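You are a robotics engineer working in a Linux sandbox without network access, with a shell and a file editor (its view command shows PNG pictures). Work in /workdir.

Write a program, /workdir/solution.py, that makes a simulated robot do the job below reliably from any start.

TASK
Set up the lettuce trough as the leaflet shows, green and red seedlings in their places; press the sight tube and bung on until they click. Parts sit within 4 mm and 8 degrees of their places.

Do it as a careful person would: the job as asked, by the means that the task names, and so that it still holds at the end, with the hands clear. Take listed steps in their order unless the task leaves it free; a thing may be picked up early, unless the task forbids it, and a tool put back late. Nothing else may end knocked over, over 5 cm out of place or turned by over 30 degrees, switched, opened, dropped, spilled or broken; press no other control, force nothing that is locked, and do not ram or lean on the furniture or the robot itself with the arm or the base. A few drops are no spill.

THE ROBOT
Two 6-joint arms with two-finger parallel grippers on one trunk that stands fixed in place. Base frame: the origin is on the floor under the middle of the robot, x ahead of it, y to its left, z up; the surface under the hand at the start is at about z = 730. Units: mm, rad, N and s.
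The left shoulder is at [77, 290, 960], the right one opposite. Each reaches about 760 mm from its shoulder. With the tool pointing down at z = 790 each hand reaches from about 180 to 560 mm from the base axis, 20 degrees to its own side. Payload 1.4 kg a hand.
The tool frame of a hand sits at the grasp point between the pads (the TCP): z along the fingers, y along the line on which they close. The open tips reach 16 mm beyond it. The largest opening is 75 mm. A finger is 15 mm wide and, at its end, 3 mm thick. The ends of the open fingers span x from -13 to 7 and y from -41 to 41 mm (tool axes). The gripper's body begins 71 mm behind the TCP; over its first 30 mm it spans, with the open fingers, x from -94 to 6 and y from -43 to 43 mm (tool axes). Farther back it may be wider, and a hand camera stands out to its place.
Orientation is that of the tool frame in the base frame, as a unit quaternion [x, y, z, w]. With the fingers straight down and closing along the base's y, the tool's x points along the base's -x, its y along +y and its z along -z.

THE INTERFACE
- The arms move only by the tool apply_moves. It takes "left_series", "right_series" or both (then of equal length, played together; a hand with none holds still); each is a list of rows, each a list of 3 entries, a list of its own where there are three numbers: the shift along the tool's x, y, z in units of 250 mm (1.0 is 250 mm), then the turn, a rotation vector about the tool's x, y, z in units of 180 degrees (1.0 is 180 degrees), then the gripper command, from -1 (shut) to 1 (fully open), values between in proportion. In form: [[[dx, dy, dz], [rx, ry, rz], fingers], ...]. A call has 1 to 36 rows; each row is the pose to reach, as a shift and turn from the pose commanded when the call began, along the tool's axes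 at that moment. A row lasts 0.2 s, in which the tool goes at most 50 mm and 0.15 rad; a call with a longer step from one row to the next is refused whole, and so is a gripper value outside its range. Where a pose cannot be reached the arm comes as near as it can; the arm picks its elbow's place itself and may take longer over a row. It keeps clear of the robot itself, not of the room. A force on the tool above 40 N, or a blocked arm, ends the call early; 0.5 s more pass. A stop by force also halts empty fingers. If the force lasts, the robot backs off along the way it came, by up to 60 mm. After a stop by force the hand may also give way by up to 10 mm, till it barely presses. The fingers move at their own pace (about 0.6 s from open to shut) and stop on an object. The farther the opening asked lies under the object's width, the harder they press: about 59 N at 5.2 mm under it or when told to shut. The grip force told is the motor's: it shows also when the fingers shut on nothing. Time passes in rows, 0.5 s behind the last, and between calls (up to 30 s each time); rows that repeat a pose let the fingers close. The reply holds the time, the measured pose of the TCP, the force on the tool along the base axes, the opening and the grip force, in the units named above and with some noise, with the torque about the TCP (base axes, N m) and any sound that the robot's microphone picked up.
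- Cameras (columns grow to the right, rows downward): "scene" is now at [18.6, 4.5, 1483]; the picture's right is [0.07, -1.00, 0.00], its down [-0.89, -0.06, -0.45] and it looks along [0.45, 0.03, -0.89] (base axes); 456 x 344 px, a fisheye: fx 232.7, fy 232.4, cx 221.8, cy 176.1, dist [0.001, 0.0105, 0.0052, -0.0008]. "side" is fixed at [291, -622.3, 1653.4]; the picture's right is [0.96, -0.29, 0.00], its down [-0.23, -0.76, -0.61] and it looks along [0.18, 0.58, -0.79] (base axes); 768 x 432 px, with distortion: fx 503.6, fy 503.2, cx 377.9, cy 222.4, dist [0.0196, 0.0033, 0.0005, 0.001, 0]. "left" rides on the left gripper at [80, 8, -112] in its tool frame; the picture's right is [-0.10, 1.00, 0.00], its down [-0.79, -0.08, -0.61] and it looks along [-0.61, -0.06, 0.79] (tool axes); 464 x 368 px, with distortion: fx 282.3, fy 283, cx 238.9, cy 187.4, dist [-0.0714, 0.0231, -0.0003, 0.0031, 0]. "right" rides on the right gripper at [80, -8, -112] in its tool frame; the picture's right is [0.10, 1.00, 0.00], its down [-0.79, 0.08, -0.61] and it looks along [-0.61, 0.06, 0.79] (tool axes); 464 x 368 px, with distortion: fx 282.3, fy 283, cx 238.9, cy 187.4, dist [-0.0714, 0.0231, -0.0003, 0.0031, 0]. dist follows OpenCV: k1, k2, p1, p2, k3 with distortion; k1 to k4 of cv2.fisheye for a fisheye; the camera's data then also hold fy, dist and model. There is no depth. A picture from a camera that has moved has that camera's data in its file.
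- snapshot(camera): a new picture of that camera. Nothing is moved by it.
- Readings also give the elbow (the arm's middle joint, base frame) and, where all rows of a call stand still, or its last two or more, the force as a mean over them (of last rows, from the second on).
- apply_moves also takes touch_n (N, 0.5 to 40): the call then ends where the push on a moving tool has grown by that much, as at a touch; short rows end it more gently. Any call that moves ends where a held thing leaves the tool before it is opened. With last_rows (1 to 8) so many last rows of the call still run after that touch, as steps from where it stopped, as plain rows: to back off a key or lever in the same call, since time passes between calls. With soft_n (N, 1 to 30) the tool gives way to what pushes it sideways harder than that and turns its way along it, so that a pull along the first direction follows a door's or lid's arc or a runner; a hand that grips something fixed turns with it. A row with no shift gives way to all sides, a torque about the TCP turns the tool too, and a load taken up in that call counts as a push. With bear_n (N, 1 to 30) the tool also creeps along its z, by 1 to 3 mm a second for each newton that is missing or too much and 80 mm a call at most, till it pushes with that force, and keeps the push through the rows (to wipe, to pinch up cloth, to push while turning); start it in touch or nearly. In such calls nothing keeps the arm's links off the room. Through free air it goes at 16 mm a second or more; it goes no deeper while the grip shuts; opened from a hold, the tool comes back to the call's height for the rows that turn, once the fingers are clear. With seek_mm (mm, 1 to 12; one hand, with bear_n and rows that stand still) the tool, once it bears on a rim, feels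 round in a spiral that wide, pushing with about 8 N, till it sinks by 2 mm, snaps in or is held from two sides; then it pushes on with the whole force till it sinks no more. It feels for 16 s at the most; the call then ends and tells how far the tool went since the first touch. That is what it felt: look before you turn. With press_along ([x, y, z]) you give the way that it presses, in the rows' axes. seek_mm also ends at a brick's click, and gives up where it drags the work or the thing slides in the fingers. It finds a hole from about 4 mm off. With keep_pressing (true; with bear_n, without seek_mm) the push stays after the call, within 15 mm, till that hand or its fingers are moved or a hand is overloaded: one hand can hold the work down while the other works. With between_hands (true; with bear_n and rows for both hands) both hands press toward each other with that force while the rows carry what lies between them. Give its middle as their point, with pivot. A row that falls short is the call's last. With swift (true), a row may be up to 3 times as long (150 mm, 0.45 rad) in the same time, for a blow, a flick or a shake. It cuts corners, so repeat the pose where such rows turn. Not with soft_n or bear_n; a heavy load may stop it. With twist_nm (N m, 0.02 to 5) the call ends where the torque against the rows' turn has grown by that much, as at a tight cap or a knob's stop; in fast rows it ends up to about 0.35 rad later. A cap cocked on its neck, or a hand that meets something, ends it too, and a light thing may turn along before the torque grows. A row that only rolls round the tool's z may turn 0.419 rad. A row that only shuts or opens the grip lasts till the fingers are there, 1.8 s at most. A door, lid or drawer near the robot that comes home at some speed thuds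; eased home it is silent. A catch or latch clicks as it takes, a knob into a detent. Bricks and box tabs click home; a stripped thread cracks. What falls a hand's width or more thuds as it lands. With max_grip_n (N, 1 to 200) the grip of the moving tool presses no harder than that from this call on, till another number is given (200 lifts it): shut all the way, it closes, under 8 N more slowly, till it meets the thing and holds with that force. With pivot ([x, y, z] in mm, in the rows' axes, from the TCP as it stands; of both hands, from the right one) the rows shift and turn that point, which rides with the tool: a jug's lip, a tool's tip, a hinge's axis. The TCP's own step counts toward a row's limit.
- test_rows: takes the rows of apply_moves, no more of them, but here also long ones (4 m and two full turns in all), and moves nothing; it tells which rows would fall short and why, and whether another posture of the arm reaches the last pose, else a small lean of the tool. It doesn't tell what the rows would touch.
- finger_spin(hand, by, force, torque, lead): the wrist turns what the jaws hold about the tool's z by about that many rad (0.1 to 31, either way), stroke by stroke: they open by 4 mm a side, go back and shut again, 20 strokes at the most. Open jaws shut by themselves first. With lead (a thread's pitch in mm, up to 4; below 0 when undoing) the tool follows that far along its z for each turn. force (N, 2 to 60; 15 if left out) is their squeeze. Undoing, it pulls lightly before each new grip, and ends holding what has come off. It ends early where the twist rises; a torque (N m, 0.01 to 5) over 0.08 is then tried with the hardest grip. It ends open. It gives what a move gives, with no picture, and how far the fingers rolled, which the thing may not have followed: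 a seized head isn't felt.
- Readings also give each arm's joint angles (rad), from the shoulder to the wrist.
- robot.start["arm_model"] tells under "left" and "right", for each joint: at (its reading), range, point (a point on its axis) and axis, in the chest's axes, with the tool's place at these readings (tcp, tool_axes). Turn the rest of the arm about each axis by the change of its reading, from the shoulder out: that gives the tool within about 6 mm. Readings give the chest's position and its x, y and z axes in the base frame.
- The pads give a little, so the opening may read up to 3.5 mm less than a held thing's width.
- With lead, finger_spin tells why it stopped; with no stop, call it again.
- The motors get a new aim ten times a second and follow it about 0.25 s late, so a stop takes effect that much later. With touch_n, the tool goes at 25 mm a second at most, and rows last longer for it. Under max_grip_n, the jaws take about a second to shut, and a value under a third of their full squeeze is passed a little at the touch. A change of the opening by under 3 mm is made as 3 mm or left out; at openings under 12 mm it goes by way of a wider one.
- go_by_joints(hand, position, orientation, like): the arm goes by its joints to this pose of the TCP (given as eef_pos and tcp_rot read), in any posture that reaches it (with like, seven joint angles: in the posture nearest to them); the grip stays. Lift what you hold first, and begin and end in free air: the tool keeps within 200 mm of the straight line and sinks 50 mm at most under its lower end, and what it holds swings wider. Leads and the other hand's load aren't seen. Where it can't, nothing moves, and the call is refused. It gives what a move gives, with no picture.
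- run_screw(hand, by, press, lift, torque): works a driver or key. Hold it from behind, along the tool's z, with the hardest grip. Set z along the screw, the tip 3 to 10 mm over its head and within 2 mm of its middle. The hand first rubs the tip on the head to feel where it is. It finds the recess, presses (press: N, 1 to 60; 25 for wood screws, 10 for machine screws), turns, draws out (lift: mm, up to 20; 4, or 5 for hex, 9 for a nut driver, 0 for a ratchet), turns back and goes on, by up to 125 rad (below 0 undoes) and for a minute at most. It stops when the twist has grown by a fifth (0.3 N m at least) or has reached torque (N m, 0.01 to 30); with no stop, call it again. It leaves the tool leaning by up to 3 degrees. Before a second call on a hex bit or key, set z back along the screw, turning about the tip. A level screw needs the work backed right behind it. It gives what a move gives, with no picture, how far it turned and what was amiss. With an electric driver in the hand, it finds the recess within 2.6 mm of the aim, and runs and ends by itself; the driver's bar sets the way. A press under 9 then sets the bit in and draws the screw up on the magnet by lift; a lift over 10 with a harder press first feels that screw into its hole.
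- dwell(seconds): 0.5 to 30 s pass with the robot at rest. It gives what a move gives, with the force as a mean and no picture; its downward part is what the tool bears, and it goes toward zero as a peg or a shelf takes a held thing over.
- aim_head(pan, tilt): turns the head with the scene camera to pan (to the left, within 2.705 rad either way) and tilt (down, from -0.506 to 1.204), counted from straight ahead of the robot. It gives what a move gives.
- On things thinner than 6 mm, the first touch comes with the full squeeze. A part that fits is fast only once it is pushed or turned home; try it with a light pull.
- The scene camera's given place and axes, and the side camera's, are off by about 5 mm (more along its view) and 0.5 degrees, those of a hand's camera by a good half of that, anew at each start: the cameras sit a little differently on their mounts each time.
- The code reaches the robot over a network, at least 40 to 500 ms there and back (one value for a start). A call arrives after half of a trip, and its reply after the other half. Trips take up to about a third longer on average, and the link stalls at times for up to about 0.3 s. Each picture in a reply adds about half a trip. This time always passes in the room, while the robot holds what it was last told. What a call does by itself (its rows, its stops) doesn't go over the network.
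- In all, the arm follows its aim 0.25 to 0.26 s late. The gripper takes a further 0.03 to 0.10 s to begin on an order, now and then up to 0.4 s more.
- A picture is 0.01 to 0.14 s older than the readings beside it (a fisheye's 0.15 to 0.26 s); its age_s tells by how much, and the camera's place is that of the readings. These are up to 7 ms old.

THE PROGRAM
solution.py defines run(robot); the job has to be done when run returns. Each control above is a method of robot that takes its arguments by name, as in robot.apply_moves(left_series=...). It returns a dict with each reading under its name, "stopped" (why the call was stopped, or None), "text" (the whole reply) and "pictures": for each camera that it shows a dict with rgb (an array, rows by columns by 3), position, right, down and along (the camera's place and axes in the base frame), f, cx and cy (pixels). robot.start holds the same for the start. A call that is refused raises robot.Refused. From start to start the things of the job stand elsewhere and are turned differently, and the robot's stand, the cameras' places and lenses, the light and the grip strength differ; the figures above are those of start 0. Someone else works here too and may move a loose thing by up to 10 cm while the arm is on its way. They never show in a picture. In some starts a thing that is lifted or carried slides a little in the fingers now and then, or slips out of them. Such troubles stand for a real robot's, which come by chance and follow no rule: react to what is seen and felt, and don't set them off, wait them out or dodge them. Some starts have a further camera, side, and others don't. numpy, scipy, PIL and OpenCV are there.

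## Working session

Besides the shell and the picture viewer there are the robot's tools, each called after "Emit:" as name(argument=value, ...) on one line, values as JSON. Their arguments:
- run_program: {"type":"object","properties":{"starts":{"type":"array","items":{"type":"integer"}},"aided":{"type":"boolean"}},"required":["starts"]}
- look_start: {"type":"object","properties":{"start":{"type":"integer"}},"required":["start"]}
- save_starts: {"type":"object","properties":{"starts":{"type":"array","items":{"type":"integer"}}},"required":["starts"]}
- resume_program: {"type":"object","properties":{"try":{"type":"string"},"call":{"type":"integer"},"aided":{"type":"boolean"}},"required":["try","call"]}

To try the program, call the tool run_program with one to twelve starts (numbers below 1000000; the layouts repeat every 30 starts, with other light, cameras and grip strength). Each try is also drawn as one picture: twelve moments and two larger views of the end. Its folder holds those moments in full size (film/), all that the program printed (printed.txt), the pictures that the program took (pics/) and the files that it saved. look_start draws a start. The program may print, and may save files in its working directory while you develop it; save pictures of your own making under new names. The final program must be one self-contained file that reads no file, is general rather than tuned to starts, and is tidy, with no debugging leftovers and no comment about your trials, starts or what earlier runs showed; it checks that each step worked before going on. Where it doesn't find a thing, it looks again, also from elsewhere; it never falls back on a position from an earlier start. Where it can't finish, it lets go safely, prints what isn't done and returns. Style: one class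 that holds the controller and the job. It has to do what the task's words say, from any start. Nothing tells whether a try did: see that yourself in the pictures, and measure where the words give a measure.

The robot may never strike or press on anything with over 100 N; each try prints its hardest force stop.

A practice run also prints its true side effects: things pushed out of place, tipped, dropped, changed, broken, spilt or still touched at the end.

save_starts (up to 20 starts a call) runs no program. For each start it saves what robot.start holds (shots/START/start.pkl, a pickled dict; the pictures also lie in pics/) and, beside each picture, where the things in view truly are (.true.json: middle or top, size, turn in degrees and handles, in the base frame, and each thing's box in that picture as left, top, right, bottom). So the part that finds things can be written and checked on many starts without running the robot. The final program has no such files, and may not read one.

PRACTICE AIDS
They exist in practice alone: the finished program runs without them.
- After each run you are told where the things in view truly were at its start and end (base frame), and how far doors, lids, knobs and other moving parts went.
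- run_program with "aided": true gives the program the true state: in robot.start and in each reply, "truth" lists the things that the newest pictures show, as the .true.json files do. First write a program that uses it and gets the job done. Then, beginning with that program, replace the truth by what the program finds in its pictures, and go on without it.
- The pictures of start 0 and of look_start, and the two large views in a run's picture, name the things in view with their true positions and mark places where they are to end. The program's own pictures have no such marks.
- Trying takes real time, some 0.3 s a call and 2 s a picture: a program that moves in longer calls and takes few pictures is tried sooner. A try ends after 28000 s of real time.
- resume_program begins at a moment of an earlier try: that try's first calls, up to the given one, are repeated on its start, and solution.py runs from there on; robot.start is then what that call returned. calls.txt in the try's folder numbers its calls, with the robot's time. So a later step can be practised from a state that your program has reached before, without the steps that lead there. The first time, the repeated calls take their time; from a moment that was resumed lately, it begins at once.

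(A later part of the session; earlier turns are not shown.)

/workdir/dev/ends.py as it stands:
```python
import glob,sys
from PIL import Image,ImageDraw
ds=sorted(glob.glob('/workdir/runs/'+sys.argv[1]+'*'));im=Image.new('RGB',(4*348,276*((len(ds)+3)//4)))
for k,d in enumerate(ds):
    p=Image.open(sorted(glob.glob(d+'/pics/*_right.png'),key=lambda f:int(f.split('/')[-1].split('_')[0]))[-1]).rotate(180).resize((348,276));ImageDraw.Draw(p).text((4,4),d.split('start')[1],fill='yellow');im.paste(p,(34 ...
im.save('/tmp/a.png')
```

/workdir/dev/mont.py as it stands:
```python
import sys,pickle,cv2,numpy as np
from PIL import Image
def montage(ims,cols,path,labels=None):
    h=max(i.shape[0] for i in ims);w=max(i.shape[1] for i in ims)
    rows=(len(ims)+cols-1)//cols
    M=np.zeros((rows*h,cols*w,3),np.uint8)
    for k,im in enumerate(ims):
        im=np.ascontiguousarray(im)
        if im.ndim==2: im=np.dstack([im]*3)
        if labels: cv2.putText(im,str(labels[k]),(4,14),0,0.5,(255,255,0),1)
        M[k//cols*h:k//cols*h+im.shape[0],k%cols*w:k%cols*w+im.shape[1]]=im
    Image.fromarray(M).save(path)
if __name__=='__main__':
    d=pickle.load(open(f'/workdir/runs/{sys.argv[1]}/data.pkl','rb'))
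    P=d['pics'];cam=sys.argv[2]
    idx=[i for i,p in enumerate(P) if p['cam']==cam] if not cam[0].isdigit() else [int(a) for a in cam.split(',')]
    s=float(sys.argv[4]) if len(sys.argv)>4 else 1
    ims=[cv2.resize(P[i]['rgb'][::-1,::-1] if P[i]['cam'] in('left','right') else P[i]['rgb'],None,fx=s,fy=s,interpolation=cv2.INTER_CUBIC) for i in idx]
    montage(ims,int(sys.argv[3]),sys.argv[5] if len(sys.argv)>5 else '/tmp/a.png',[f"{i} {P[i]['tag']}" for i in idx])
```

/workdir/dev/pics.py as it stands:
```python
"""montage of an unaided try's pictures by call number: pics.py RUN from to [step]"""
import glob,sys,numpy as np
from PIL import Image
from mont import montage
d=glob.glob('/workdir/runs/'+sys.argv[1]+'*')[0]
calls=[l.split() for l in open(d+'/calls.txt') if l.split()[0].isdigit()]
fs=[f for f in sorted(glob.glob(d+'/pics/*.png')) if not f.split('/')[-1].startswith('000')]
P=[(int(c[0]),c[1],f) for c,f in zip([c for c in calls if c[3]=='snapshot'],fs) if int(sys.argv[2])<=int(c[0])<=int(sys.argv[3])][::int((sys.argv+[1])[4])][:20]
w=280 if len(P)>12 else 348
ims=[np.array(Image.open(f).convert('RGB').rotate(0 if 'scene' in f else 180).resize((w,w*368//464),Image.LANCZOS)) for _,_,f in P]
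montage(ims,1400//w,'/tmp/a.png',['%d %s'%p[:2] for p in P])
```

Emit:
run_program(starts=[3016,3017,3019,3021,3022,3024,3025,3027,3028,3035,4001,4003])

```text
start 3016: the program ran to its end; ended at 594 s after 295 calls; force stops 0; side effects: none; picture: runs/074_start3016/film.png
truly, at the start (base frame, mm): lettuce trough middle [488.0, 30.0, 773.0], turned -90.0 degrees; level float middle [645.0, -205.0, 783.0], turned -90.0 degrees; trough lid middle [662.0, 30.0, 755.0], turned -90.0 degrees; net cup middle [465.0, 265.0, 761.0], turned -90.0 degrees; green lettuce seedling middle [465.0, -280.0, 777.0], turned -90.0 degrees; net cup middle [465.0, 340.0, 761.0], turned -90.0 degrees; red lettuce seedling middle [465.0, -205.0, 777.0], turned -40.0 degrees; net cup middle [465.0, 415.0, 761.0], turned -90.0 degrees; green lettuce seedling middle [545.0, -280.0, 777.0], turned 10.0 degrees; net cup middle [545.0, 265.0, 761.0], turned -90.0 degrees; red lettuce seedling middle [465.0, -355.0, 777.0], turned 60.0 degrees; net cup middle [545.0, 340.0, 761.0], turned -90.0 degrees; green lettuce seedling middle [545.0, -355.0, 777.0], turned 110.0 degrees; net cup middle [545.0, 415.0, 761.0], turned -90.0 degrees; red lettuce seedling middle [545.0, -205.0, 777.0], turned 160.0 degrees; sight tube middle [645.0, -280.0, 762.0], turned -90.0 degrees
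truly, at the end (base frame, mm): lettuce trough middle [488.0, 30.0, 773.0], turned -90.0 degrees; level float middle [517.0, -88.0, 787.0], turned -74.0 degrees; trough lid middle [487.0, 31.0, 816.0], turned -90.0 degrees; net cup middle [532.0, -17.0, 798.0], turned -142.0 degrees; green lettuce seedling middle [532.0, 59.0, 818.0], turned -57.0 degrees; net cup middle [531.0, 61.0, 798.0], turned -134.0 degrees; red lettuce seedling middle [532.0, 138.0, 818.0], turned -12.0 degrees; net cup middle [443.0, -16.0, 798.0], turned -146.0 degrees; green lettuce seedling middle [445.0, 139.0, 818.0], turned 56.0 degrees; net cup middle [531.0, 140.0, 798.0], turned -141.0 degrees; red lettuce seedling middle [533.0, -18.0, 818.0], turned 97.0 degrees; net cup middle [443.0, 62.0, 798.0], turned -139.0 degrees; green lettuce seedling middle [443.0, -17.0, 818.0], turned 152.0 degrees; net cup middle [443.0, 139.0, 798.0], turned -126.0 degrees; red lettuce seedling middle [444.0, 61.0, 818.0], turned -169.0 degrees; sight tube middle [517.0, -88.0, 834.0], turned -68.0 degrees
the trough is set up

start 3017: the program ran to its end; ended at 607 s after 312 calls; force stops 0; side effects: none; picture: runs/074_start3017/film.png
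truly, at the start (base frame, mm): lettuce trough middle [488.0, 30.0, 773.0], turned -90.0 degrees; level float middle [645.0, -205.0, 783.0], turned -90.0 degrees; trough lid middle [662.0, 30.0, 755.0], turned -90.0 degrees; net cup middle [465.0, 265.0, 761.0], turned -90.0 degrees; green lettuce seedling middle [465.0, -280.0, 777.0], turned -90.0 degrees; net cup middle [465.0, 340.0, 761.0], turned -90.0 degrees; red lettuce seedling middle [465.0, -205.0, 777.0], turned -40.0 degrees; net cup middle [465.0, 415.0, 761.0], turned -90.0 degrees; green lettuce seedling middle [545.0, -280.0, 777.0], turned 10.0 degrees; net cup middle [545.0, 265.0, 761.0], turned -90.0 degrees; red lettuce seedling middle [465.0, -355.0, 777.0], turned 60.0 degrees; net cup middle [545.0, 340.0, 761.0], turned -90.0 degrees; green lettuce seedling middle [545.0, -355.0, 777.0], turned 110.0 degrees; net cup middle [545.0, 415.0, 761.0], turned -90.0 degrees; red lettuce seedling middle [545.0, -205.0, 777.0], turned 160.0 degrees; sight tube middle [645.0, -280.0, 762.0], turned -90.0 degrees
truly, at the end (base frame, mm): lettuce trough middle [488.0, 30.0, 773.0], turned -90.0 degrees; level float middle [518.0, -89.0, 787.0], turned -75.0 degrees; trough lid middle [488.0, 29.0, 816.0], turned -90.0 degrees; net cup middle [532.0, -18.0, 798.0], turned -130.0 degrees; green lettuce seedling middle [532.0, 60.0, 818.0], turned -56.0 degrees; net cup middle [534.0, 59.0, 798.0], turned -134.0 degrees; red lettuce seedling middle [532.0, 135.0, 818.0], turned -11.0 degrees; net cup middle [445.0, -18.0, 798.0], turned -146.0 degrees; green lettuce seedling middle [445.0, 136.0, 818.0], turned 54.0 degrees; net cup middle [534.0, 136.0, 798.0], turned -69.0 degrees; red lettuce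 seedling middle [445.0, 59.0, 818.0], turned 110.0 degrees; net cup middle [445.0, 59.0, 798.0], turned -139.0 degrees; green lettuce seedling middle [445.0, -19.0, 818.0], turned 152.0 degrees; net cup middle [444.0, 137.0, 798.0], turned -126.0 degrees; red lettuce seedling middle [533.0, -19.0, 818.0], turned 179.0 degrees; sight tube middle [517.0, -89.0, 834.0], turned -67.0 degrees
the trough is set up

start 3019: the program ran to its end; ended at 658 s after 300 calls; force stops 0; side effects: none; picture: runs/074_start3019/film.png
truly, at the start (base frame, mm): lettuce trough middle [482.0, 42.0, 773.0], turned -90.0 degrees; level float middle [639.0, -193.0, 783.0], turned -90.0 degrees; trough lid middle [656.0, 42.0, 755.0], turned -90.0 degrees; net cup middle [458.0, 276.0, 761.0], turned -90.0 degrees; green lettuce seedling middle [460.0, -269.0, 777.0], turned -90.0 degrees; net cup middle [458.0, 351.0, 761.0], turned -90.0 degrees; red lettuce seedling middle [459.0, -194.0, 777.0], turned -40.0 degrees; net cup middle [458.0, 426.0, 761.0], turned -90.0 degrees; green lettuce seedling middle [540.0, -268.0, 777.0], turned 10.0 degrees; net cup middle [538.0, 277.0, 761.0], turned -90.0 degrees; red lettuce seedling middle [460.0, -344.0, 777.0], turned 60.0 degrees; net cup middle [538.0, 352.0, 761.0], turned -90.0 degrees; green lettuce seedling middle [540.0, -343.0, 777.0], turned 110.0 degrees; net cup middle [538.0, 427.0, 761.0], turned -90.0 degrees; red lettuce seedling middle [539.0, -193.0, 777.0], turned 160.0 degrees; sight tube middle [640.0, -268.0, 762.0], turned -90.0 degrees
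truly, at the end (base frame, mm): lettuce trough middle [482.0, 41.0, 773.0], turned -90.0 degrees; level float middle [513.0, -77.0, 787.0], turned -75.0 degrees; trough lid middle [481.0, 42.0, 816.0], turned -90.0 degrees; net cup middle [525.0, -5.0, 798.0], turned -141.0 degrees; green lettuce seedling middle [527.0, 71.0, 818.0], turned -56.0 degrees; net cup middle [526.0, 73.0, 798.0], turned -146.0 degrees; red lettuce seedling middle [525.0, 148.0, 818.0], turned -11.0 degrees; net cup middle [436.0, -6.0, 798.0], turned -144.0 degrees; green lettuce seedling middle [438.0, 152.0, 818.0], turned 56.0 degrees; net cup middle [526.0, 149.0, 798.0], turned -105.0 degrees; red lettuce seedling middle [439.0, 72.0, 818.0], turned 110.0 degrees; net cup middle [438.0, 71.0, 798.0], turned -138.0 degrees; green lettuce seedling middle [438.0, -6.0, 818.0], turned 152.0 degrees; net cup middle [438.0, 150.0, 798.0], turned -126.0 degrees; red lettuce seedling middle [527.0, -6.0, 818.0], turned 179.0 degrees; sight tube middle [511.0, -76.0, 834.0], turned -67.0 degrees
the cup needs another attempt
the trough is set up

start 3021: the program ran to its end; ended at 640 s after 294 calls; force stops 0; side effects: none; picture: runs/074_start3021/film.png
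truly, at the start (base frame, mm): lettuce trough middle [474.0, 43.0, 773.0], turned -91.0 degrees; level float middle [627.0, -194.0, 783.0], turned -91.0 degrees; trough lid middle [648.0, 40.0, 755.0], turned -91.0 degrees; net cup middle [456.0, 279.0, 761.0], turned -91.0 degrees; green lettuce seedling middle [446.0, -266.0, 777.0], turned -91.0 degrees; net cup middle [457.0, 354.0, 761.0], turned -91.0 degrees; red lettuce seedling middle [447.0, -191.0, 777.0], turned -41.0 degrees; net cup middle [459.0, 429.0, 761.0], turned -91.0 degrees; green lettuce seedling middle [526.0, -268.0, 777.0], turned 9.0 degrees; net cup middle [536.0, 277.0, 761.0], turned -91.0 degrees; red lettuce seedling middle [444.0, -341.0, 777.0], turned 59.0 degrees; net cup middle [537.0, 352.0, 761.0], turned -91.0 degrees; green lettuce seedling middle [524.0, -343.0, 777.0], turned 109.0 degrees; net cup middle [539.0, 427.0, 761.0], turned -91.0 degrees; red lettuce seedling middle [527.0, -193.0, 777.0], turned 159.0 degrees; sight tube middle [626.0, -269.0, 762.0], turned -91.0 degrees
truly, at the end (base frame, mm): lettuce trough middle [475.0, 43.0, 773.0], turned -91.0 degrees; level float middle [503.0, -74.0, 787.0], turned -76.0 degrees; trough lid middle [474.0, 43.0, 816.0], turned -91.0 degrees; net cup middle [518.0, -5.0, 798.0], turned -145.0 degrees; green lettuce seedling middle [520.0, 73.0, 818.0], turned -59.0 degrees; net cup middle [519.0, 74.0, 798.0], turned -149.0 degrees; red lettuce seedling middle [521.0, 150.0, 818.0], turned -10.0 degrees; net cup middle [429.0, -4.0, 798.0], turned -148.0 degrees; green lettuce seedling middle [433.0, 154.0, 818.0], turned 55.0 degrees; net cup middle [520.0, 150.0, 798.0], turned -142.0 degrees; red lettuce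 seedling middle [520.0, -5.0, 818.0], turned 97.0 degrees; net cup middle [430.0, 74.0, 798.0], turned -152.0 degrees; green lettuce seedling middle [430.0, -3.0, 818.0], turned 148.0 degrees; net cup middle [433.0, 152.0, 798.0], turned -127.0 degrees; red lettuce seedling middle [431.0, 76.0, 818.0], turned -170.0 degrees; sight tube middle [502.0, -76.0, 834.0], turned -68.0 degrees
the trough is set up

start 3022: the program ran to its end; ended at 632 s after 309 calls; force stops 0; side effects: none; picture: runs/074_start3022/film.png
truly, at the start (base frame, mm): lettuce trough middle [476.0, 34.0, 773.0], turned -89.0 degrees; level float middle [637.0, -198.0, 783.0], turned -89.0 degrees; trough lid middle [650.0, 38.0, 755.0], turned -89.0 degrees; net cup middle [448.0, 269.0, 761.0], turned -89.0 degrees; green lettuce seedling middle [459.0, -276.0, 777.0], turned -89.0 degrees; net cup middle [446.0, 344.0, 761.0], turned -89.0 degrees; red lettuce seedling middle [457.0, -201.0, 777.0], turned -39.0 degrees; net cup middle [445.0, 419.0, 761.0], turned -89.0 degrees; green lettuce seedling middle [539.0, -275.0, 777.0], turned 11.0 degrees; net cup middle [528.0, 270.0, 761.0], turned -89.0 degrees; red lettuce seedling middle [461.0, -351.0, 777.0], turned 61.0 degrees; net cup middle [526.0, 345.0, 761.0], turned -89.0 degrees; green lettuce seedling middle [541.0, -350.0, 777.0], turned 111.0 degrees; net cup middle [525.0, 420.0, 761.0], turned -89.0 degrees; red lettuce seedling middle [537.0, -200.0, 777.0], turned 161.0 degrees; sight tube middle [639.0, -273.0, 762.0], turned -89.0 degrees
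truly, at the end (base frame, mm): lettuce trough middle [475.0, 34.0, 773.0], turned -89.0 degrees; level float middle [507.0, -84.0, 787.0], turned -75.0 degrees; trough lid middle [474.0, 35.0, 816.0], turned -89.0 degrees; net cup middle [520.0, -11.0, 798.0], turned -142.0 degrees; green lettuce seedling middle [519.0, 66.0, 818.0], turned -55.0 degrees; net cup middle [517.0, 67.0, 798.0], turned -134.0 degrees; red lettuce seedling middle [515.0, 143.0, 818.0], turned -12.0 degrees; net cup middle [432.0, -14.0, 798.0], turned -146.0 degrees; green lettuce seedling middle [428.0, 144.0, 818.0], turned 58.0 degrees; net cup middle [515.0, 144.0, 798.0], turned -119.0 degrees; red lettuce seedling middle [429.0, 66.0, 818.0], turned 112.0 degrees; net cup middle [429.0, 66.0, 798.0], turned -139.0 degrees; green lettuce seedling middle [433.0, -13.0, 818.0], turned 153.0 degrees; net cup middle [428.0, 143.0, 798.0], turned -127.0 degrees; red lettuce seedling middle [521.0, -11.0, 818.0], turned -179.0 degrees; sight tube middle [507.0, -82.0, 834.0], turned -66.0 degrees
the trough is set up

start 3024: the program ran to its end; ended at 592 s after 299 calls; force stops 0; side effects: none; picture: runs/074_start3024/film.png
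truly, at the start (base frame, mm): lettuce trough middle [481.0, 40.0, 773.0], turned -90.0 degrees; level float middle [639.0, -195.0, 783.0], turned -90.0 degrees; trough lid middle [655.0, 40.0, 755.0], turned -90.0 degrees; net cup middle [458.0, 275.0, 761.0], turned -90.0 degrees; green lettuce seedling middle [459.0, -270.0, 777.0], turned -90.0 degrees; net cup middle [458.0, 350.0, 761.0], turned -90.0 degrees; red lettuce seedling middle [459.0, -195.0, 777.0], turned -40.0 degrees; net cup middle [458.0, 425.0, 761.0], turned -90.0 degrees; green lettuce seedling middle [539.0, -270.0, 777.0], turned 10.0 degrees; net cup middle [538.0, 275.0, 761.0], turned -90.0 degrees; red lettuce seedling middle [459.0, -345.0, 777.0], turned 60.0 degrees; net cup middle [538.0, 350.0, 761.0], turned -90.0 degrees; green lettuce seedling middle [539.0, -345.0, 777.0], turned 110.0 degrees; net cup middle [538.0, 425.0, 761.0], turned -90.0 degrees; red lettuce seedling middle [539.0, -195.0, 777.0], turned 160.0 degrees; sight tube middle [639.0, -270.0, 762.0], turned -90.0 degrees
truly, at the end (base frame, mm): lettuce trough middle [481.0, 40.0, 773.0], turned -90.0 degrees; level float middle [510.0, -78.0, 787.0], turned -73.0 degrees; trough lid middle [480.0, 41.0, 816.0], turned -90.0 degrees; net cup middle [525.0, -7.0, 798.0], turned -142.0 degrees; green lettuce seedling middle [524.0, 71.0, 818.0], turned -56.0 degrees; net cup middle [524.0, 72.0, 798.0], turned -147.0 degrees; red lettuce seedling middle [522.0, 150.0, 818.0], turned -10.0 degrees; net cup middle [437.0, -7.0, 798.0], turned -146.0 degrees; green lettuce seedling middle [435.0, 149.0, 818.0], turned 58.0 degrees; net cup middle [524.0, 149.0, 798.0], turned -141.0 degrees; red lettuce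 seedling middle [436.0, 72.0, 818.0], turned 111.0 degrees; net cup middle [435.0, 72.0, 798.0], turned -140.0 degrees; green lettuce seedling middle [436.0, -6.0, 818.0], turned 153.0 degrees; net cup middle [435.0, 149.0, 798.0], turned -127.0 degrees; red lettuce seedling middle [525.0, -5.0, 818.0], turned 180.0 degrees; sight tube middle [510.0, -77.0, 834.0], turned -67.0 degrees
the trough is set up

start 3025: the program ran to its end; ended at 654 s after 288 calls; force stops 0; side effects: none; picture: runs/074_start3025/film.png
truly, at the start (base frame, mm): lettuce trough middle [476.0, 37.0, 773.0], turned -89.0 degrees; level float middle [637.0, -195.0, 783.0], turned -89.0 degrees; trough lid middle [650.0, 40.0, 755.0], turned -89.0 degrees; net cup middle [450.0, 272.0, 761.0], turned -89.0 degrees; green lettuce seedling middle [458.0, -273.0, 777.0], turned -89.0 degrees; net cup middle [448.0, 347.0, 761.0], turned -89.0 degrees; red lettuce seedling middle [457.0, -198.0, 777.0], turned -39.0 degrees; net cup middle [447.0, 422.0, 761.0], turned -89.0 degrees; green lettuce seedling middle [538.0, -272.0, 777.0], turned 11.0 degrees; net cup middle [530.0, 273.0, 761.0], turned -89.0 degrees; red lettuce seedling middle [460.0, -348.0, 777.0], turned 61.0 degrees; net cup middle [528.0, 348.0, 761.0], turned -89.0 degrees; green lettuce seedling middle [540.0, -347.0, 777.0], turned 111.0 degrees; net cup middle [527.0, 423.0, 761.0], turned -89.0 degrees; red lettuce seedling middle [537.0, -197.0, 777.0], turned 161.0 degrees; sight tube middle [638.0, -270.0, 762.0], turned -89.0 degrees
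truly, at the end (base frame, mm): lettuce trough middle [476.0, 37.0, 773.0], turned -89.0 degrees; level float middle [508.0, -80.0, 787.0], turned -74.0 degrees; trough lid middle [475.0, 38.0, 816.0], turned -89.0 degrees; net cup middle [521.0, -8.0, 798.0], turned -139.0 degrees; green lettuce seedling middle [518.0, 68.0, 818.0], turned -56.0 degrees; net cup middle [518.0, 68.0, 798.0], turned -133.0 degrees; red lettuce seedling middle [517.0, 147.0, 818.0], turned -10.0 degrees; net cup middle [433.0, -10.0, 798.0], turned -145.0 degrees; green lettuce seedling middle [430.0, 147.0, 818.0], turned 57.0 degrees; net cup middle [517.0, 147.0, 798.0], turned -116.0 degrees; red lettuce seedling middle [432.0, 69.0, 818.0], turned 110.0 degrees; net cup middle [432.0, 68.0, 798.0], turned -138.0 degrees; green lettuce seedling middle [433.0, -10.0, 818.0], turned 152.0 degrees; net cup middle [430.0, 146.0, 798.0], turned -125.0 degrees; red lettuce seedling middle [520.0, -8.0, 818.0], turned 180.0 degrees; sight tube middle [507.0, -79.0, 834.0], turned -67.0 degrees
the trough is set up

start 3027: the program ran to its end; ended at 1174 s after 549 calls; force stops 0; side effects: none; picture: runs/074_start3027/film.png
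truly, at the start (base frame, mm): lettuce trough middle [488.0, 30.0, 773.0], turned -90.0 degrees; level float middle [645.0, -205.0, 783.0], turned -90.0 degrees; trough lid middle [662.0, 30.0, 755.0], turned -90.0 degrees; net cup middle [465.0, 265.0, 761.0], turned -90.0 degrees; green lettuce seedling middle [465.0, -280.0, 777.0], turned -90.0 degrees; net cup middle [465.0, 340.0, 761.0], turned -90.0 degrees; red lettuce seedling middle [465.0, -205.0, 777.0], turned -40.0 degrees; net cup middle [465.0, 415.0, 761.0], turned -90.0 degrees; green lettuce seedling middle [545.0, -280.0, 777.0], turned 10.0 degrees; net cup middle [545.0, 265.0, 761.0], turned -90.0 degrees; red lettuce seedling middle [465.0, -355.0, 777.0], turned 60.0 degrees; net cup middle [545.0, 340.0, 761.0], turned -90.0 degrees; green lettuce seedling middle [545.0, -355.0, 777.0], turned 110.0 degrees; net cup middle [545.0, 415.0, 761.0], turned -90.0 degrees; red lettuce seedling middle [545.0, -205.0, 777.0], turned 160.0 degrees; sight tube middle [645.0, -280.0, 762.0], turned -90.0 degrees
truly, at the end (base frame, mm): lettuce trough middle [481.0, 27.0, 773.0], turned -92.0 degrees; level float middle [506.0, -92.0, 787.0], turned -77.0 degrees; trough lid middle [481.0, 27.0, 816.0], turned -93.0 degrees; net cup middle [523.0, -24.0, 798.0], turned -144.0 degrees; green lettuce seedling middle [528.0, 55.0, 818.0], turned -59.0 degrees; net cup middle [526.0, 55.0, 798.0], turned -148.0 degrees; red lettuce seedling middle [530.0, 136.0, 818.0], turned -5.0 degrees; net cup middle [434.0, -19.0, 798.0], turned -149.0 degrees; green lettuce seedling middle [442.0, 137.0, 818.0], turned 54.0 degrees; net cup middle [529.0, 134.0, 798.0], turned -117.0 degrees; red lettuce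 seedling middle [438.0, 59.0, 818.0], turned 108.0 degrees; net cup middle [438.0, 58.0, 798.0], turned -141.0 degrees; green lettuce seedling middle [436.0, -19.0, 818.0], turned 150.0 degrees; net cup middle [442.0, 137.0, 798.0], turned -128.0 degrees; red lettuce seedling middle [524.0, -23.0, 818.0], turned 177.0 degrees; sight tube middle [506.0, -92.0, 834.0], turned -80.0 degrees
the tube needs another attempt
the tube needs another attempt
the tube needs another attempt
the tube needs another attempt
the tube needs another attempt
the trough is set up

start 3028: the program ran to its end; ended at 638 s after 327 calls; force stops 0; side effects: none; picture: runs/074_start3028/film.png
truly, at the start (base frame, mm): lettuce trough middle [488.0, 30.0, 773.0], turned -90.0 degrees; level float middle [645.0, -205.0, 783.0], turned -90.0 degrees; trough lid middle [662.0, 30.0, 755.0], turned -90.0 degrees; net cup middle [465.0, 265.0, 761.0], turned -90.0 degrees; green lettuce seedling middle [465.0, -280.0, 777.0], turned -90.0 degrees; net cup middle [465.0, 340.0, 761.0], turned -90.0 degrees; red lettuce seedling middle [465.0, -205.0, 777.0], turned -40.0 degrees; net cup middle [465.0, 415.0, 761.0], turned -90.0 degrees; green lettuce seedling middle [545.0, -280.0, 777.0], turned 10.0 degrees; net cup middle [545.0, 265.0, 761.0], turned -90.0 degrees; red lettuce seedling middle [465.0, -355.0, 777.0], turned 60.0 degrees; net cup middle [545.0, 340.0, 761.0], turned -90.0 degrees; green lettuce seedling middle [545.0, -355.0, 777.0], turned 110.0 degrees; net cup middle [545.0, 415.0, 761.0], turned -90.0 degrees; red lettuce seedling middle [545.0, -205.0, 777.0], turned 160.0 degrees; sight tube middle [645.0, -280.0, 762.0], turned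 -90.0 degrees
truly, at the end (base frame, mm): lettuce trough middle [488.0, 30.0, 773.0], turned -90.0 degrees; level float middle [519.0, -88.0, 787.0], turned -74.0 degrees; trough lid middle [488.0, 29.0, 816.0], turned -90.0 degrees; net cup middle [531.0, -18.0, 798.0], turned -143.0 degrees; green lettuce seedling middle [531.0, 57.0, 818.0], turned -56.0 degrees; net cup middle [531.0, 59.0, 798.0], turned -159.0 degrees; red lettuce seedling middle [534.0, 136.0, 818.0], turned -8.0 degrees; net cup middle [444.0, -18.0, 798.0], turned -146.0 degrees; green lettuce seedling middle [445.0, 137.0, 818.0], turned 56.0 degrees; net cup middle [533.0, 138.0, 798.0], turned -69.0 degrees; red lettuce seedling middle [445.0, 61.0, 818.0], turned 110.0 degrees; net cup middle [444.0, 61.0, 798.0], turned -140.0 degrees; green lettuce seedling middle [444.0, -18.0, 818.0], turned 153.0 degrees; net cup middle [444.0, 138.0, 798.0], turned -127.0 degrees; red lettuce seedling middle [531.0, -18.0, 818.0], turned 179.0 degrees; sight tube middle [517.0, -89.0, 834.0], turned -67.0 degrees
the trough is set up

start 3035: the program ran to its end; ended at 618 s after 307 calls; force stops 0; side effects: none; picture: runs/074_start3035/film.png
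truly, at the start (base frame, mm): lettuce trough middle [477.0, 31.0, 773.0], turned -89.0 degrees; level float middle [637.0, -202.0, 783.0], turned -89.0 degrees; trough lid middle [651.0, 33.0, 755.0], turned -89.0 degrees; net cup middle [451.0, 266.0, 761.0], turned -89.0 degrees; green lettuce seedling middle [458.0, -279.0, 777.0], turned -89.0 degrees; net cup middle [450.0, 341.0, 761.0], turned -89.0 degrees; red lettuce seedling middle [457.0, -204.0, 777.0], turned -39.0 degrees; net cup middle [449.0, 416.0, 761.0], turned -89.0 degrees; green lettuce seedling middle [538.0, -278.0, 777.0], turned 11.0 degrees; net cup middle [531.0, 267.0, 761.0], turned -89.0 degrees; red lettuce seedling middle [458.0, -354.0, 777.0], turned 61.0 degrees; net cup middle [530.0, 342.0, 761.0], turned -89.0 degrees; green lettuce seedling middle [538.0, -353.0, 777.0], turned 111.0 degrees; net cup middle [529.0, 417.0, 761.0], turned -89.0 degrees; red lettuce seedling middle [537.0, -203.0, 777.0], turned 161.0 degrees; sight tube middle [638.0, -277.0, 762.0], turned -89.0 degrees
truly, at the end (base frame, mm): lettuce trough middle [476.0, 31.0, 773.0], turned -89.0 degrees; level float middle [509.0, -86.0, 787.0], turned -75.0 degrees; trough lid middle [476.0, 32.0, 816.0], turned -89.0 degrees; net cup middle [520.0, -16.0, 798.0], turned -142.0 degrees; green lettuce seedling middle [520.0, 63.0, 818.0], turned -55.0 degrees; net cup middle [520.0, 64.0, 798.0], turned -135.0 degrees; red lettuce seedling middle [517.0, 140.0, 818.0], turned -9.0 degrees; net cup middle [433.0, -16.0, 798.0], turned -146.0 degrees; green lettuce seedling middle [432.0, 140.0, 818.0], turned 58.0 degrees; net cup middle [518.0, 140.0, 798.0], turned -68.0 degrees; red lettuce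 seedling middle [432.0, 62.0, 818.0], turned 112.0 degrees; net cup middle [431.0, 62.0, 798.0], turned -127.0 degrees; green lettuce seedling middle [433.0, -15.0, 818.0], turned 154.0 degrees; net cup middle [430.0, 140.0, 798.0], turned -127.0 degrees; red lettuce seedling middle [521.0, -15.0, 818.0], turned -180.0 degrees; sight tube middle [507.0, -86.0, 834.0], turned -66.0 degrees
the trough is set up

start 4001: the program ran to its end; ended at 645 s after 308 calls; force stops 0; side effects: none; picture: runs/074_start4001/film.png
truly, at the start (base frame, mm): lettuce trough middle [476.0, 36.0, 773.0], turned -92.0 degrees; level float middle [627.0, -204.0, 783.0], turned -92.0 degrees; trough lid middle [650.0, 31.0, 755.0], turned -92.0 degrees; net cup middle [460.0, 271.0, 761.0], turned -92.0 degrees; green lettuce seedling middle [445.0, -274.0, 777.0], turned -92.0 degrees; net cup middle [462.0, 346.0, 761.0], turned -92.0 degrees; red lettuce seedling middle [447.0, -199.0, 777.0], turned -42.0 degrees; net cup middle [464.0, 421.0, 761.0], turned -92.0 degrees; green lettuce seedling middle [525.0, -276.0, 777.0], turned 8.0 degrees; net cup middle [540.0, 269.0, 761.0], turned -92.0 degrees; red lettuce seedling middle [443.0, -349.0, 777.0], turned 58.0 degrees; net cup middle [542.0, 344.0, 761.0], turned -92.0 degrees; green lettuce seedling middle [523.0, -351.0, 777.0], turned 108.0 degrees; net cup middle [544.0, 419.0, 761.0], turned -92.0 degrees; red lettuce seedling middle [527.0, -201.0, 777.0], turned 158.0 degrees; sight tube middle [625.0, -279.0, 762.0], turned -92.0 degrees
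truly, at the end (base frame, mm): lettuce trough middle [476.0, 36.0, 773.0], turned -92.0 degrees; level float middle [503.0, -84.0, 787.0], turned -77.0 degrees; trough lid middle [476.0, 36.0, 816.0], turned -92.0 degrees; net cup middle [520.0, -14.0, 798.0], turned -114.0 degrees; green lettuce seedling middle [521.0, 65.0, 818.0], turned -58.0 degrees; net cup middle [522.0, 65.0, 798.0], turned -136.0 degrees; red lettuce seedling middle [522.0, 142.0, 818.0], turned -14.0 degrees; net cup middle [432.0, -10.0, 798.0], turned -147.0 degrees; green lettuce seedling middle [436.0, 146.0, 818.0], turned 54.0 degrees; net cup middle [523.0, 144.0, 798.0], turned -142.0 degrees; red lettuce seedling middle [519.0, -13.0, 818.0], turned 96.0 degrees; net cup middle [434.0, 68.0, 798.0], turned -140.0 degrees; green lettuce seedling middle [431.0, -10.0, 818.0], turned 151.0 degrees; net cup middle [436.0, 145.0, 798.0], turned -127.0 degrees; red lettuce seedling middle [433.0, 69.0, 818.0], turned -170.0 degrees; sight tube middle [503.0, -83.0, 834.0], turned -69.0 degrees
the cup needs another attempt
the trough is set up

start 4003: the program ran to its end; ended at 874 s after 350 calls; force stops 0; side effects: none; picture: runs/074_start4003/film.png
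truly, at the start (base frame, mm): lettuce trough middle [474.0, 40.0, 773.0], turned -89.0 degrees; level float middle [634.0, -192.0, 783.0], turned -89.0 degrees; trough lid middle [648.0, 43.0, 755.0], turned -89.0 degrees; net cup middle [448.0, 275.0, 761.0], turned -89.0 degrees; green lettuce seedling middle [456.0, -270.0, 777.0], turned -89.0 degrees; net cup middle [447.0, 350.0, 761.0], turned -89.0 degrees; red lettuce seedling middle [454.0, -195.0, 777.0], turned -39.0 degrees; net cup middle [446.0, 425.0, 761.0], turned -89.0 degrees; green lettuce seedling middle [536.0, -269.0, 777.0], turned 11.0 degrees; net cup middle [528.0, 276.0, 761.0], turned -89.0 degrees; red lettuce seedling middle [457.0, -345.0, 777.0], turned 61.0 degrees; net cup middle [527.0, 351.0, 761.0], turned -89.0 degrees; green lettuce seedling middle [537.0, -344.0, 777.0], turned 111.0 degrees; net cup middle [526.0, 426.0, 761.0], turned -89.0 degrees; red lettuce seedling middle [534.0, -194.0, 777.0], turned 161.0 degrees; sight tube middle [636.0, -267.0, 762.0], turned -89.0 degrees
truly, at the end (base frame, mm): lettuce trough middle [474.0, 41.0, 773.0], turned -89.0 degrees; level float middle [507.0, -77.0, 787.0], turned -73.0 degrees; trough lid middle [473.0, 41.0, 816.0], turned -89.0 degrees; net cup middle [518.0, -6.0, 798.0], turned -67.0 degrees; green lettuce seedling middle [430.0, -6.0, 818.0], turned -66.0 degrees; net cup middle [517.0, 72.0, 798.0], turned -147.0 degrees; red lettuce seedling middle [517.0, 149.0, 818.0], turned -10.0 degrees; net cup middle [430.0, -6.0, 798.0], turned -147.0 degrees; green lettuce seedling middle [516.0, 72.0, 818.0], turned 57.0 degrees; net cup middle [516.0, 150.0, 798.0], turned -140.0 degrees; red lettuce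 seedling middle [430.0, 71.0, 818.0], turned 112.0 degrees; net cup middle [429.0, 71.0, 798.0], turned -139.0 degrees; green lettuce seedling middle [429.0, 149.0, 818.0], turned 165.0 degrees; net cup middle [428.0, 149.0, 798.0], turned -127.0 degrees; red lettuce seedling middle [520.0, -6.0, 818.0], turned 179.0 degrees; sight tube middle [505.0, -77.0, 834.0], turned -66.0 degrees
the cup needs another attempt
the seedling has slipped out of the right hand
the seedling needs another attempt
picking up a fallen seedling
the seedling needs another attempt
picking up a fallen seedling
the seedling needs another attempt
the trough is set up
```

```bash
cd /workdir/dev; python3 ends.py 074; cp /tmp/a.png /tmp/b.png; grep -c . ../runs/074_start3027/calls.txt; python3 pics.py 074_start3027 270 345
```

```text
549
```

View /tmp/b.png

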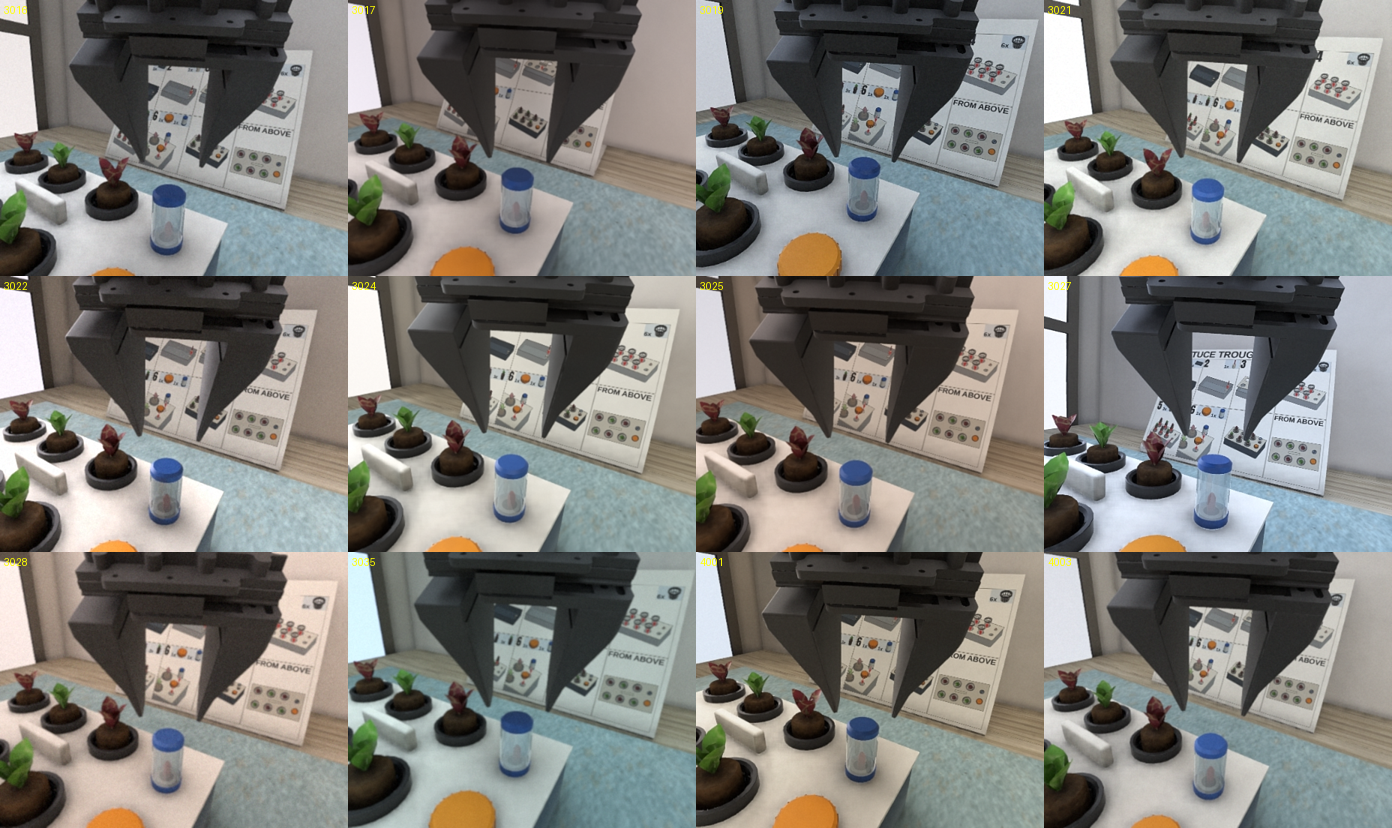

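View /tmp/a.png

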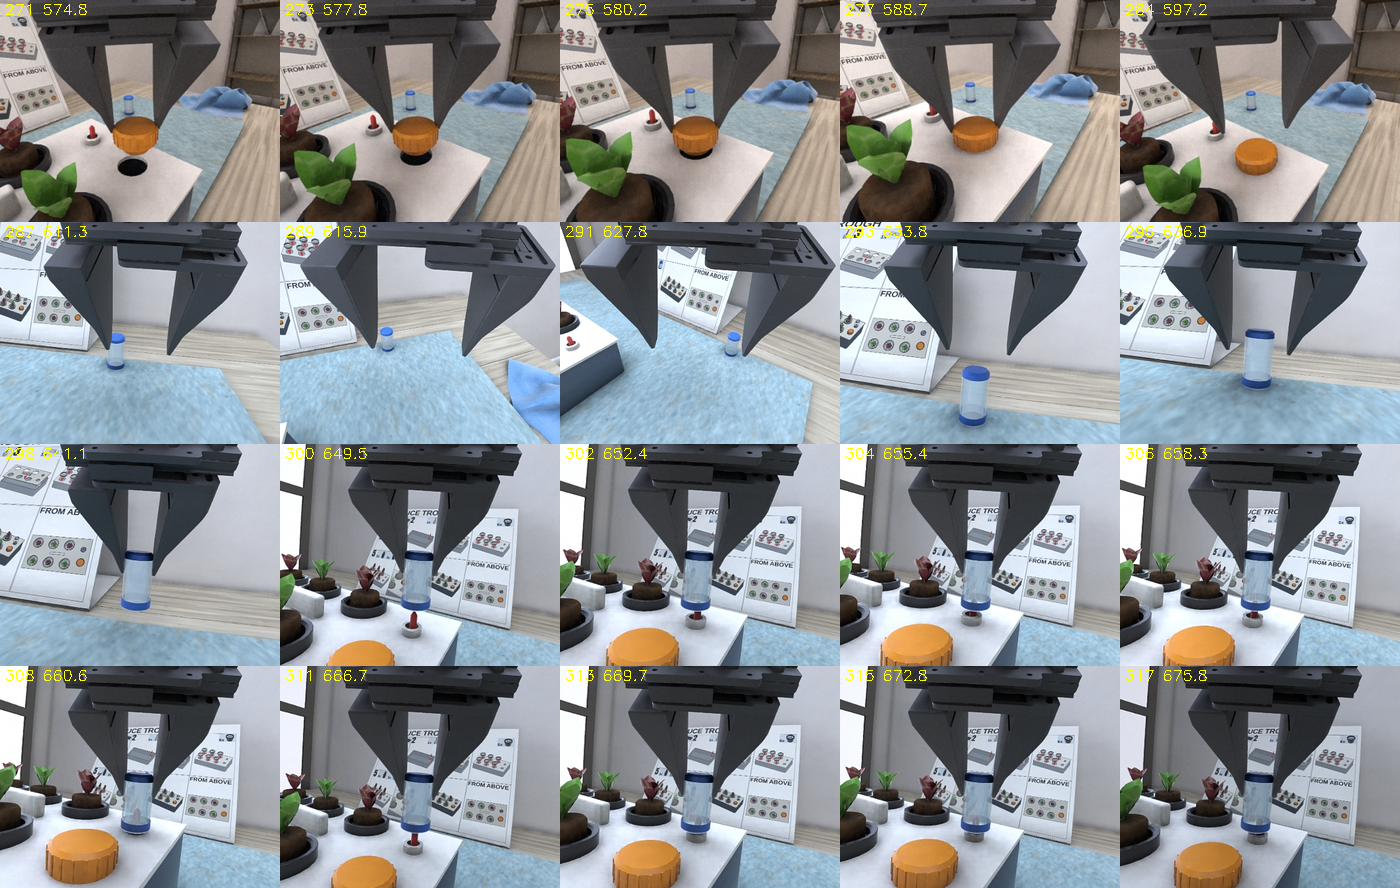

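```bash
cd /workdir/dev; sed -n '285,549p' ../runs/074_start3027/calls.txt | awk '{printf "%s:%s:%s ", $1,int($2),substr($4,1,1)}' | fold -w 200; echo; python3 pics.py 074_start3027 318 549 5; cat stub.py
```

```text
285:605:a 286:611:a 287:611:s 288:615:a 289:615:s 290:627:a 291:627:s 292:633:a 293:633:s 294:636:a 295:636:s 296:638:a 297:641:a 298:641:s 299:649:a 300:649:s 301:652:a 302:652:s 303:655:a 304:655:s 
305:658:a 306:658:s 307:660:a 308:660:s 309:662:a 310:666:a 311:666:s 312:669:a 313:669:s 314:672:a 315:672:s 316:675:a 317:675:s 318:678:a 319:678:s 320:680:a 321:680:s 322:683:a 323:686:a 324:687:s 
325:689:a 326:690:s 327:692:a 328:692:s 329:694:a 330:702:a 331:702:s 332:705:a 333:706:a 334:708:a 335:712:a 336:712:s 337:715:a 338:716:s 339:717:a 340:720:a 341:720:s 342:728:a 343:728:s 344:731:a 
345:731:s 346:733:a 347:733:s 348:736:a 349:737:a 350:741:a 351:741:s 352:744:a 353:744:s 354:747:a 355:747:s 356:750:a 357:750:s 358:753:a 359:753:s 360:755:a 361:755:s 362:764:a 363:764:s 364:766:a 
365:767:s 366:769:a 367:770:s 368:773:a 369:773:s 370:775:a 371:775:s 372:783:a 373:784:s 374:786:a 375:787:s 376:790:a 377:790:s 378:792:a 379:795:a 380:795:s 381:798:a 382:798:s 383:801:a 384:801:s 
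385:809:a 386:810:s 387:812:a 388:812:s 389:815:a 390:815:s 391:823:a 392:824:s 393:826:a 394:826:s 395:829:a 396:829:s 397:837:a 398:837:s 399:840:a 400:841:s 401:844:a 402:844:s 403:846:a 404:846:s 
405:854:a 406:854:s 407:857:a 408:864:a 409:864:s 410:867:a 411:868:a 412:870:a 413:875:a 414:875:s 415:878:a 416:878:s 417:880:a 418:882:a 419:882:s 420:891:a 421:891:s 422:893:a 423:894:s 424:896:a 
425:896:s 426:904:a 427:905:s 428:907:a 429:910:a 430:910:s 431:913:a 432:913:s 433:916:a 434:916:s 435:919:a 436:919:s 437:922:a 438:922:s 439:925:a 440:925:s 441:933:a 442:933:s 443:935:a 444:936:a 
445:940:a 446:940:s 447:943:a 448:943:s 449:945:a 450:945:s 451:954:a 452:954:s 453:956:a 454:964:a 455:964:s 456:967:a 457:968:a 458:970:a 459:977:a 460:982:a 461:983:s 462:987:a 463:987:s 464:993:a 
465:999:a 466:999:s 467:1004:a 468:1004:s 469:1010:a 470:1010:s 471:1013:a 472:1013:s 473:1015:a 474:1017:a 475:1017:s 476:1025:a 477:1026:s 478:1028:a 479:1029:s 480:1031:a 481:1031:s 482:1033:a 483:
1037:a 484:1038:s 485:1040:a 486:1041:s 487:1043:a 488:1044:s 489:1046:a 490:1047:s 491:1049:a 492:1049:s 493:1057:a 494:1058:s 495:1060:a 496:1063:a 497:1063:s 498:1066:a 499:1066:s 500:1068:a 501:10
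69:s 502:1077:a 503:1077:s 504:1079:a 505:1080:a 506:1088:a 507:1088:s 508:1091:a 509:1092:a 510:1094:a 511:1099:a 512:1099:s 513:1102:a 514:1102:s 515:1104:a 516:1106:a 517:1107:s 518:1115:a 519:1115
:s 520:1117:a 521:1118:s 522:1120:a 523:1121:s 524:1123:a 525:1123:s 526:1131:a 527:1131:s 528:1133:a 529:1135:a 530:1138:a 531:1138:s 532:1141:a 533:1141:s 534:1144:a 535:1144:s 536:1147:a 537:1147:s
 538:1150:a 539:1150:s 540:1152:a 541:1152:s 542:1160:a 543:1161:s 544:1162:a 545:1164:a 546:1165:a 547:1167:a 548:1167:s 549:1174:a 
import sys
sys.path.insert(0,'/workdir/dev')
from wrap import *
def run(robot): launch(robot,lambda j:j.run())
```

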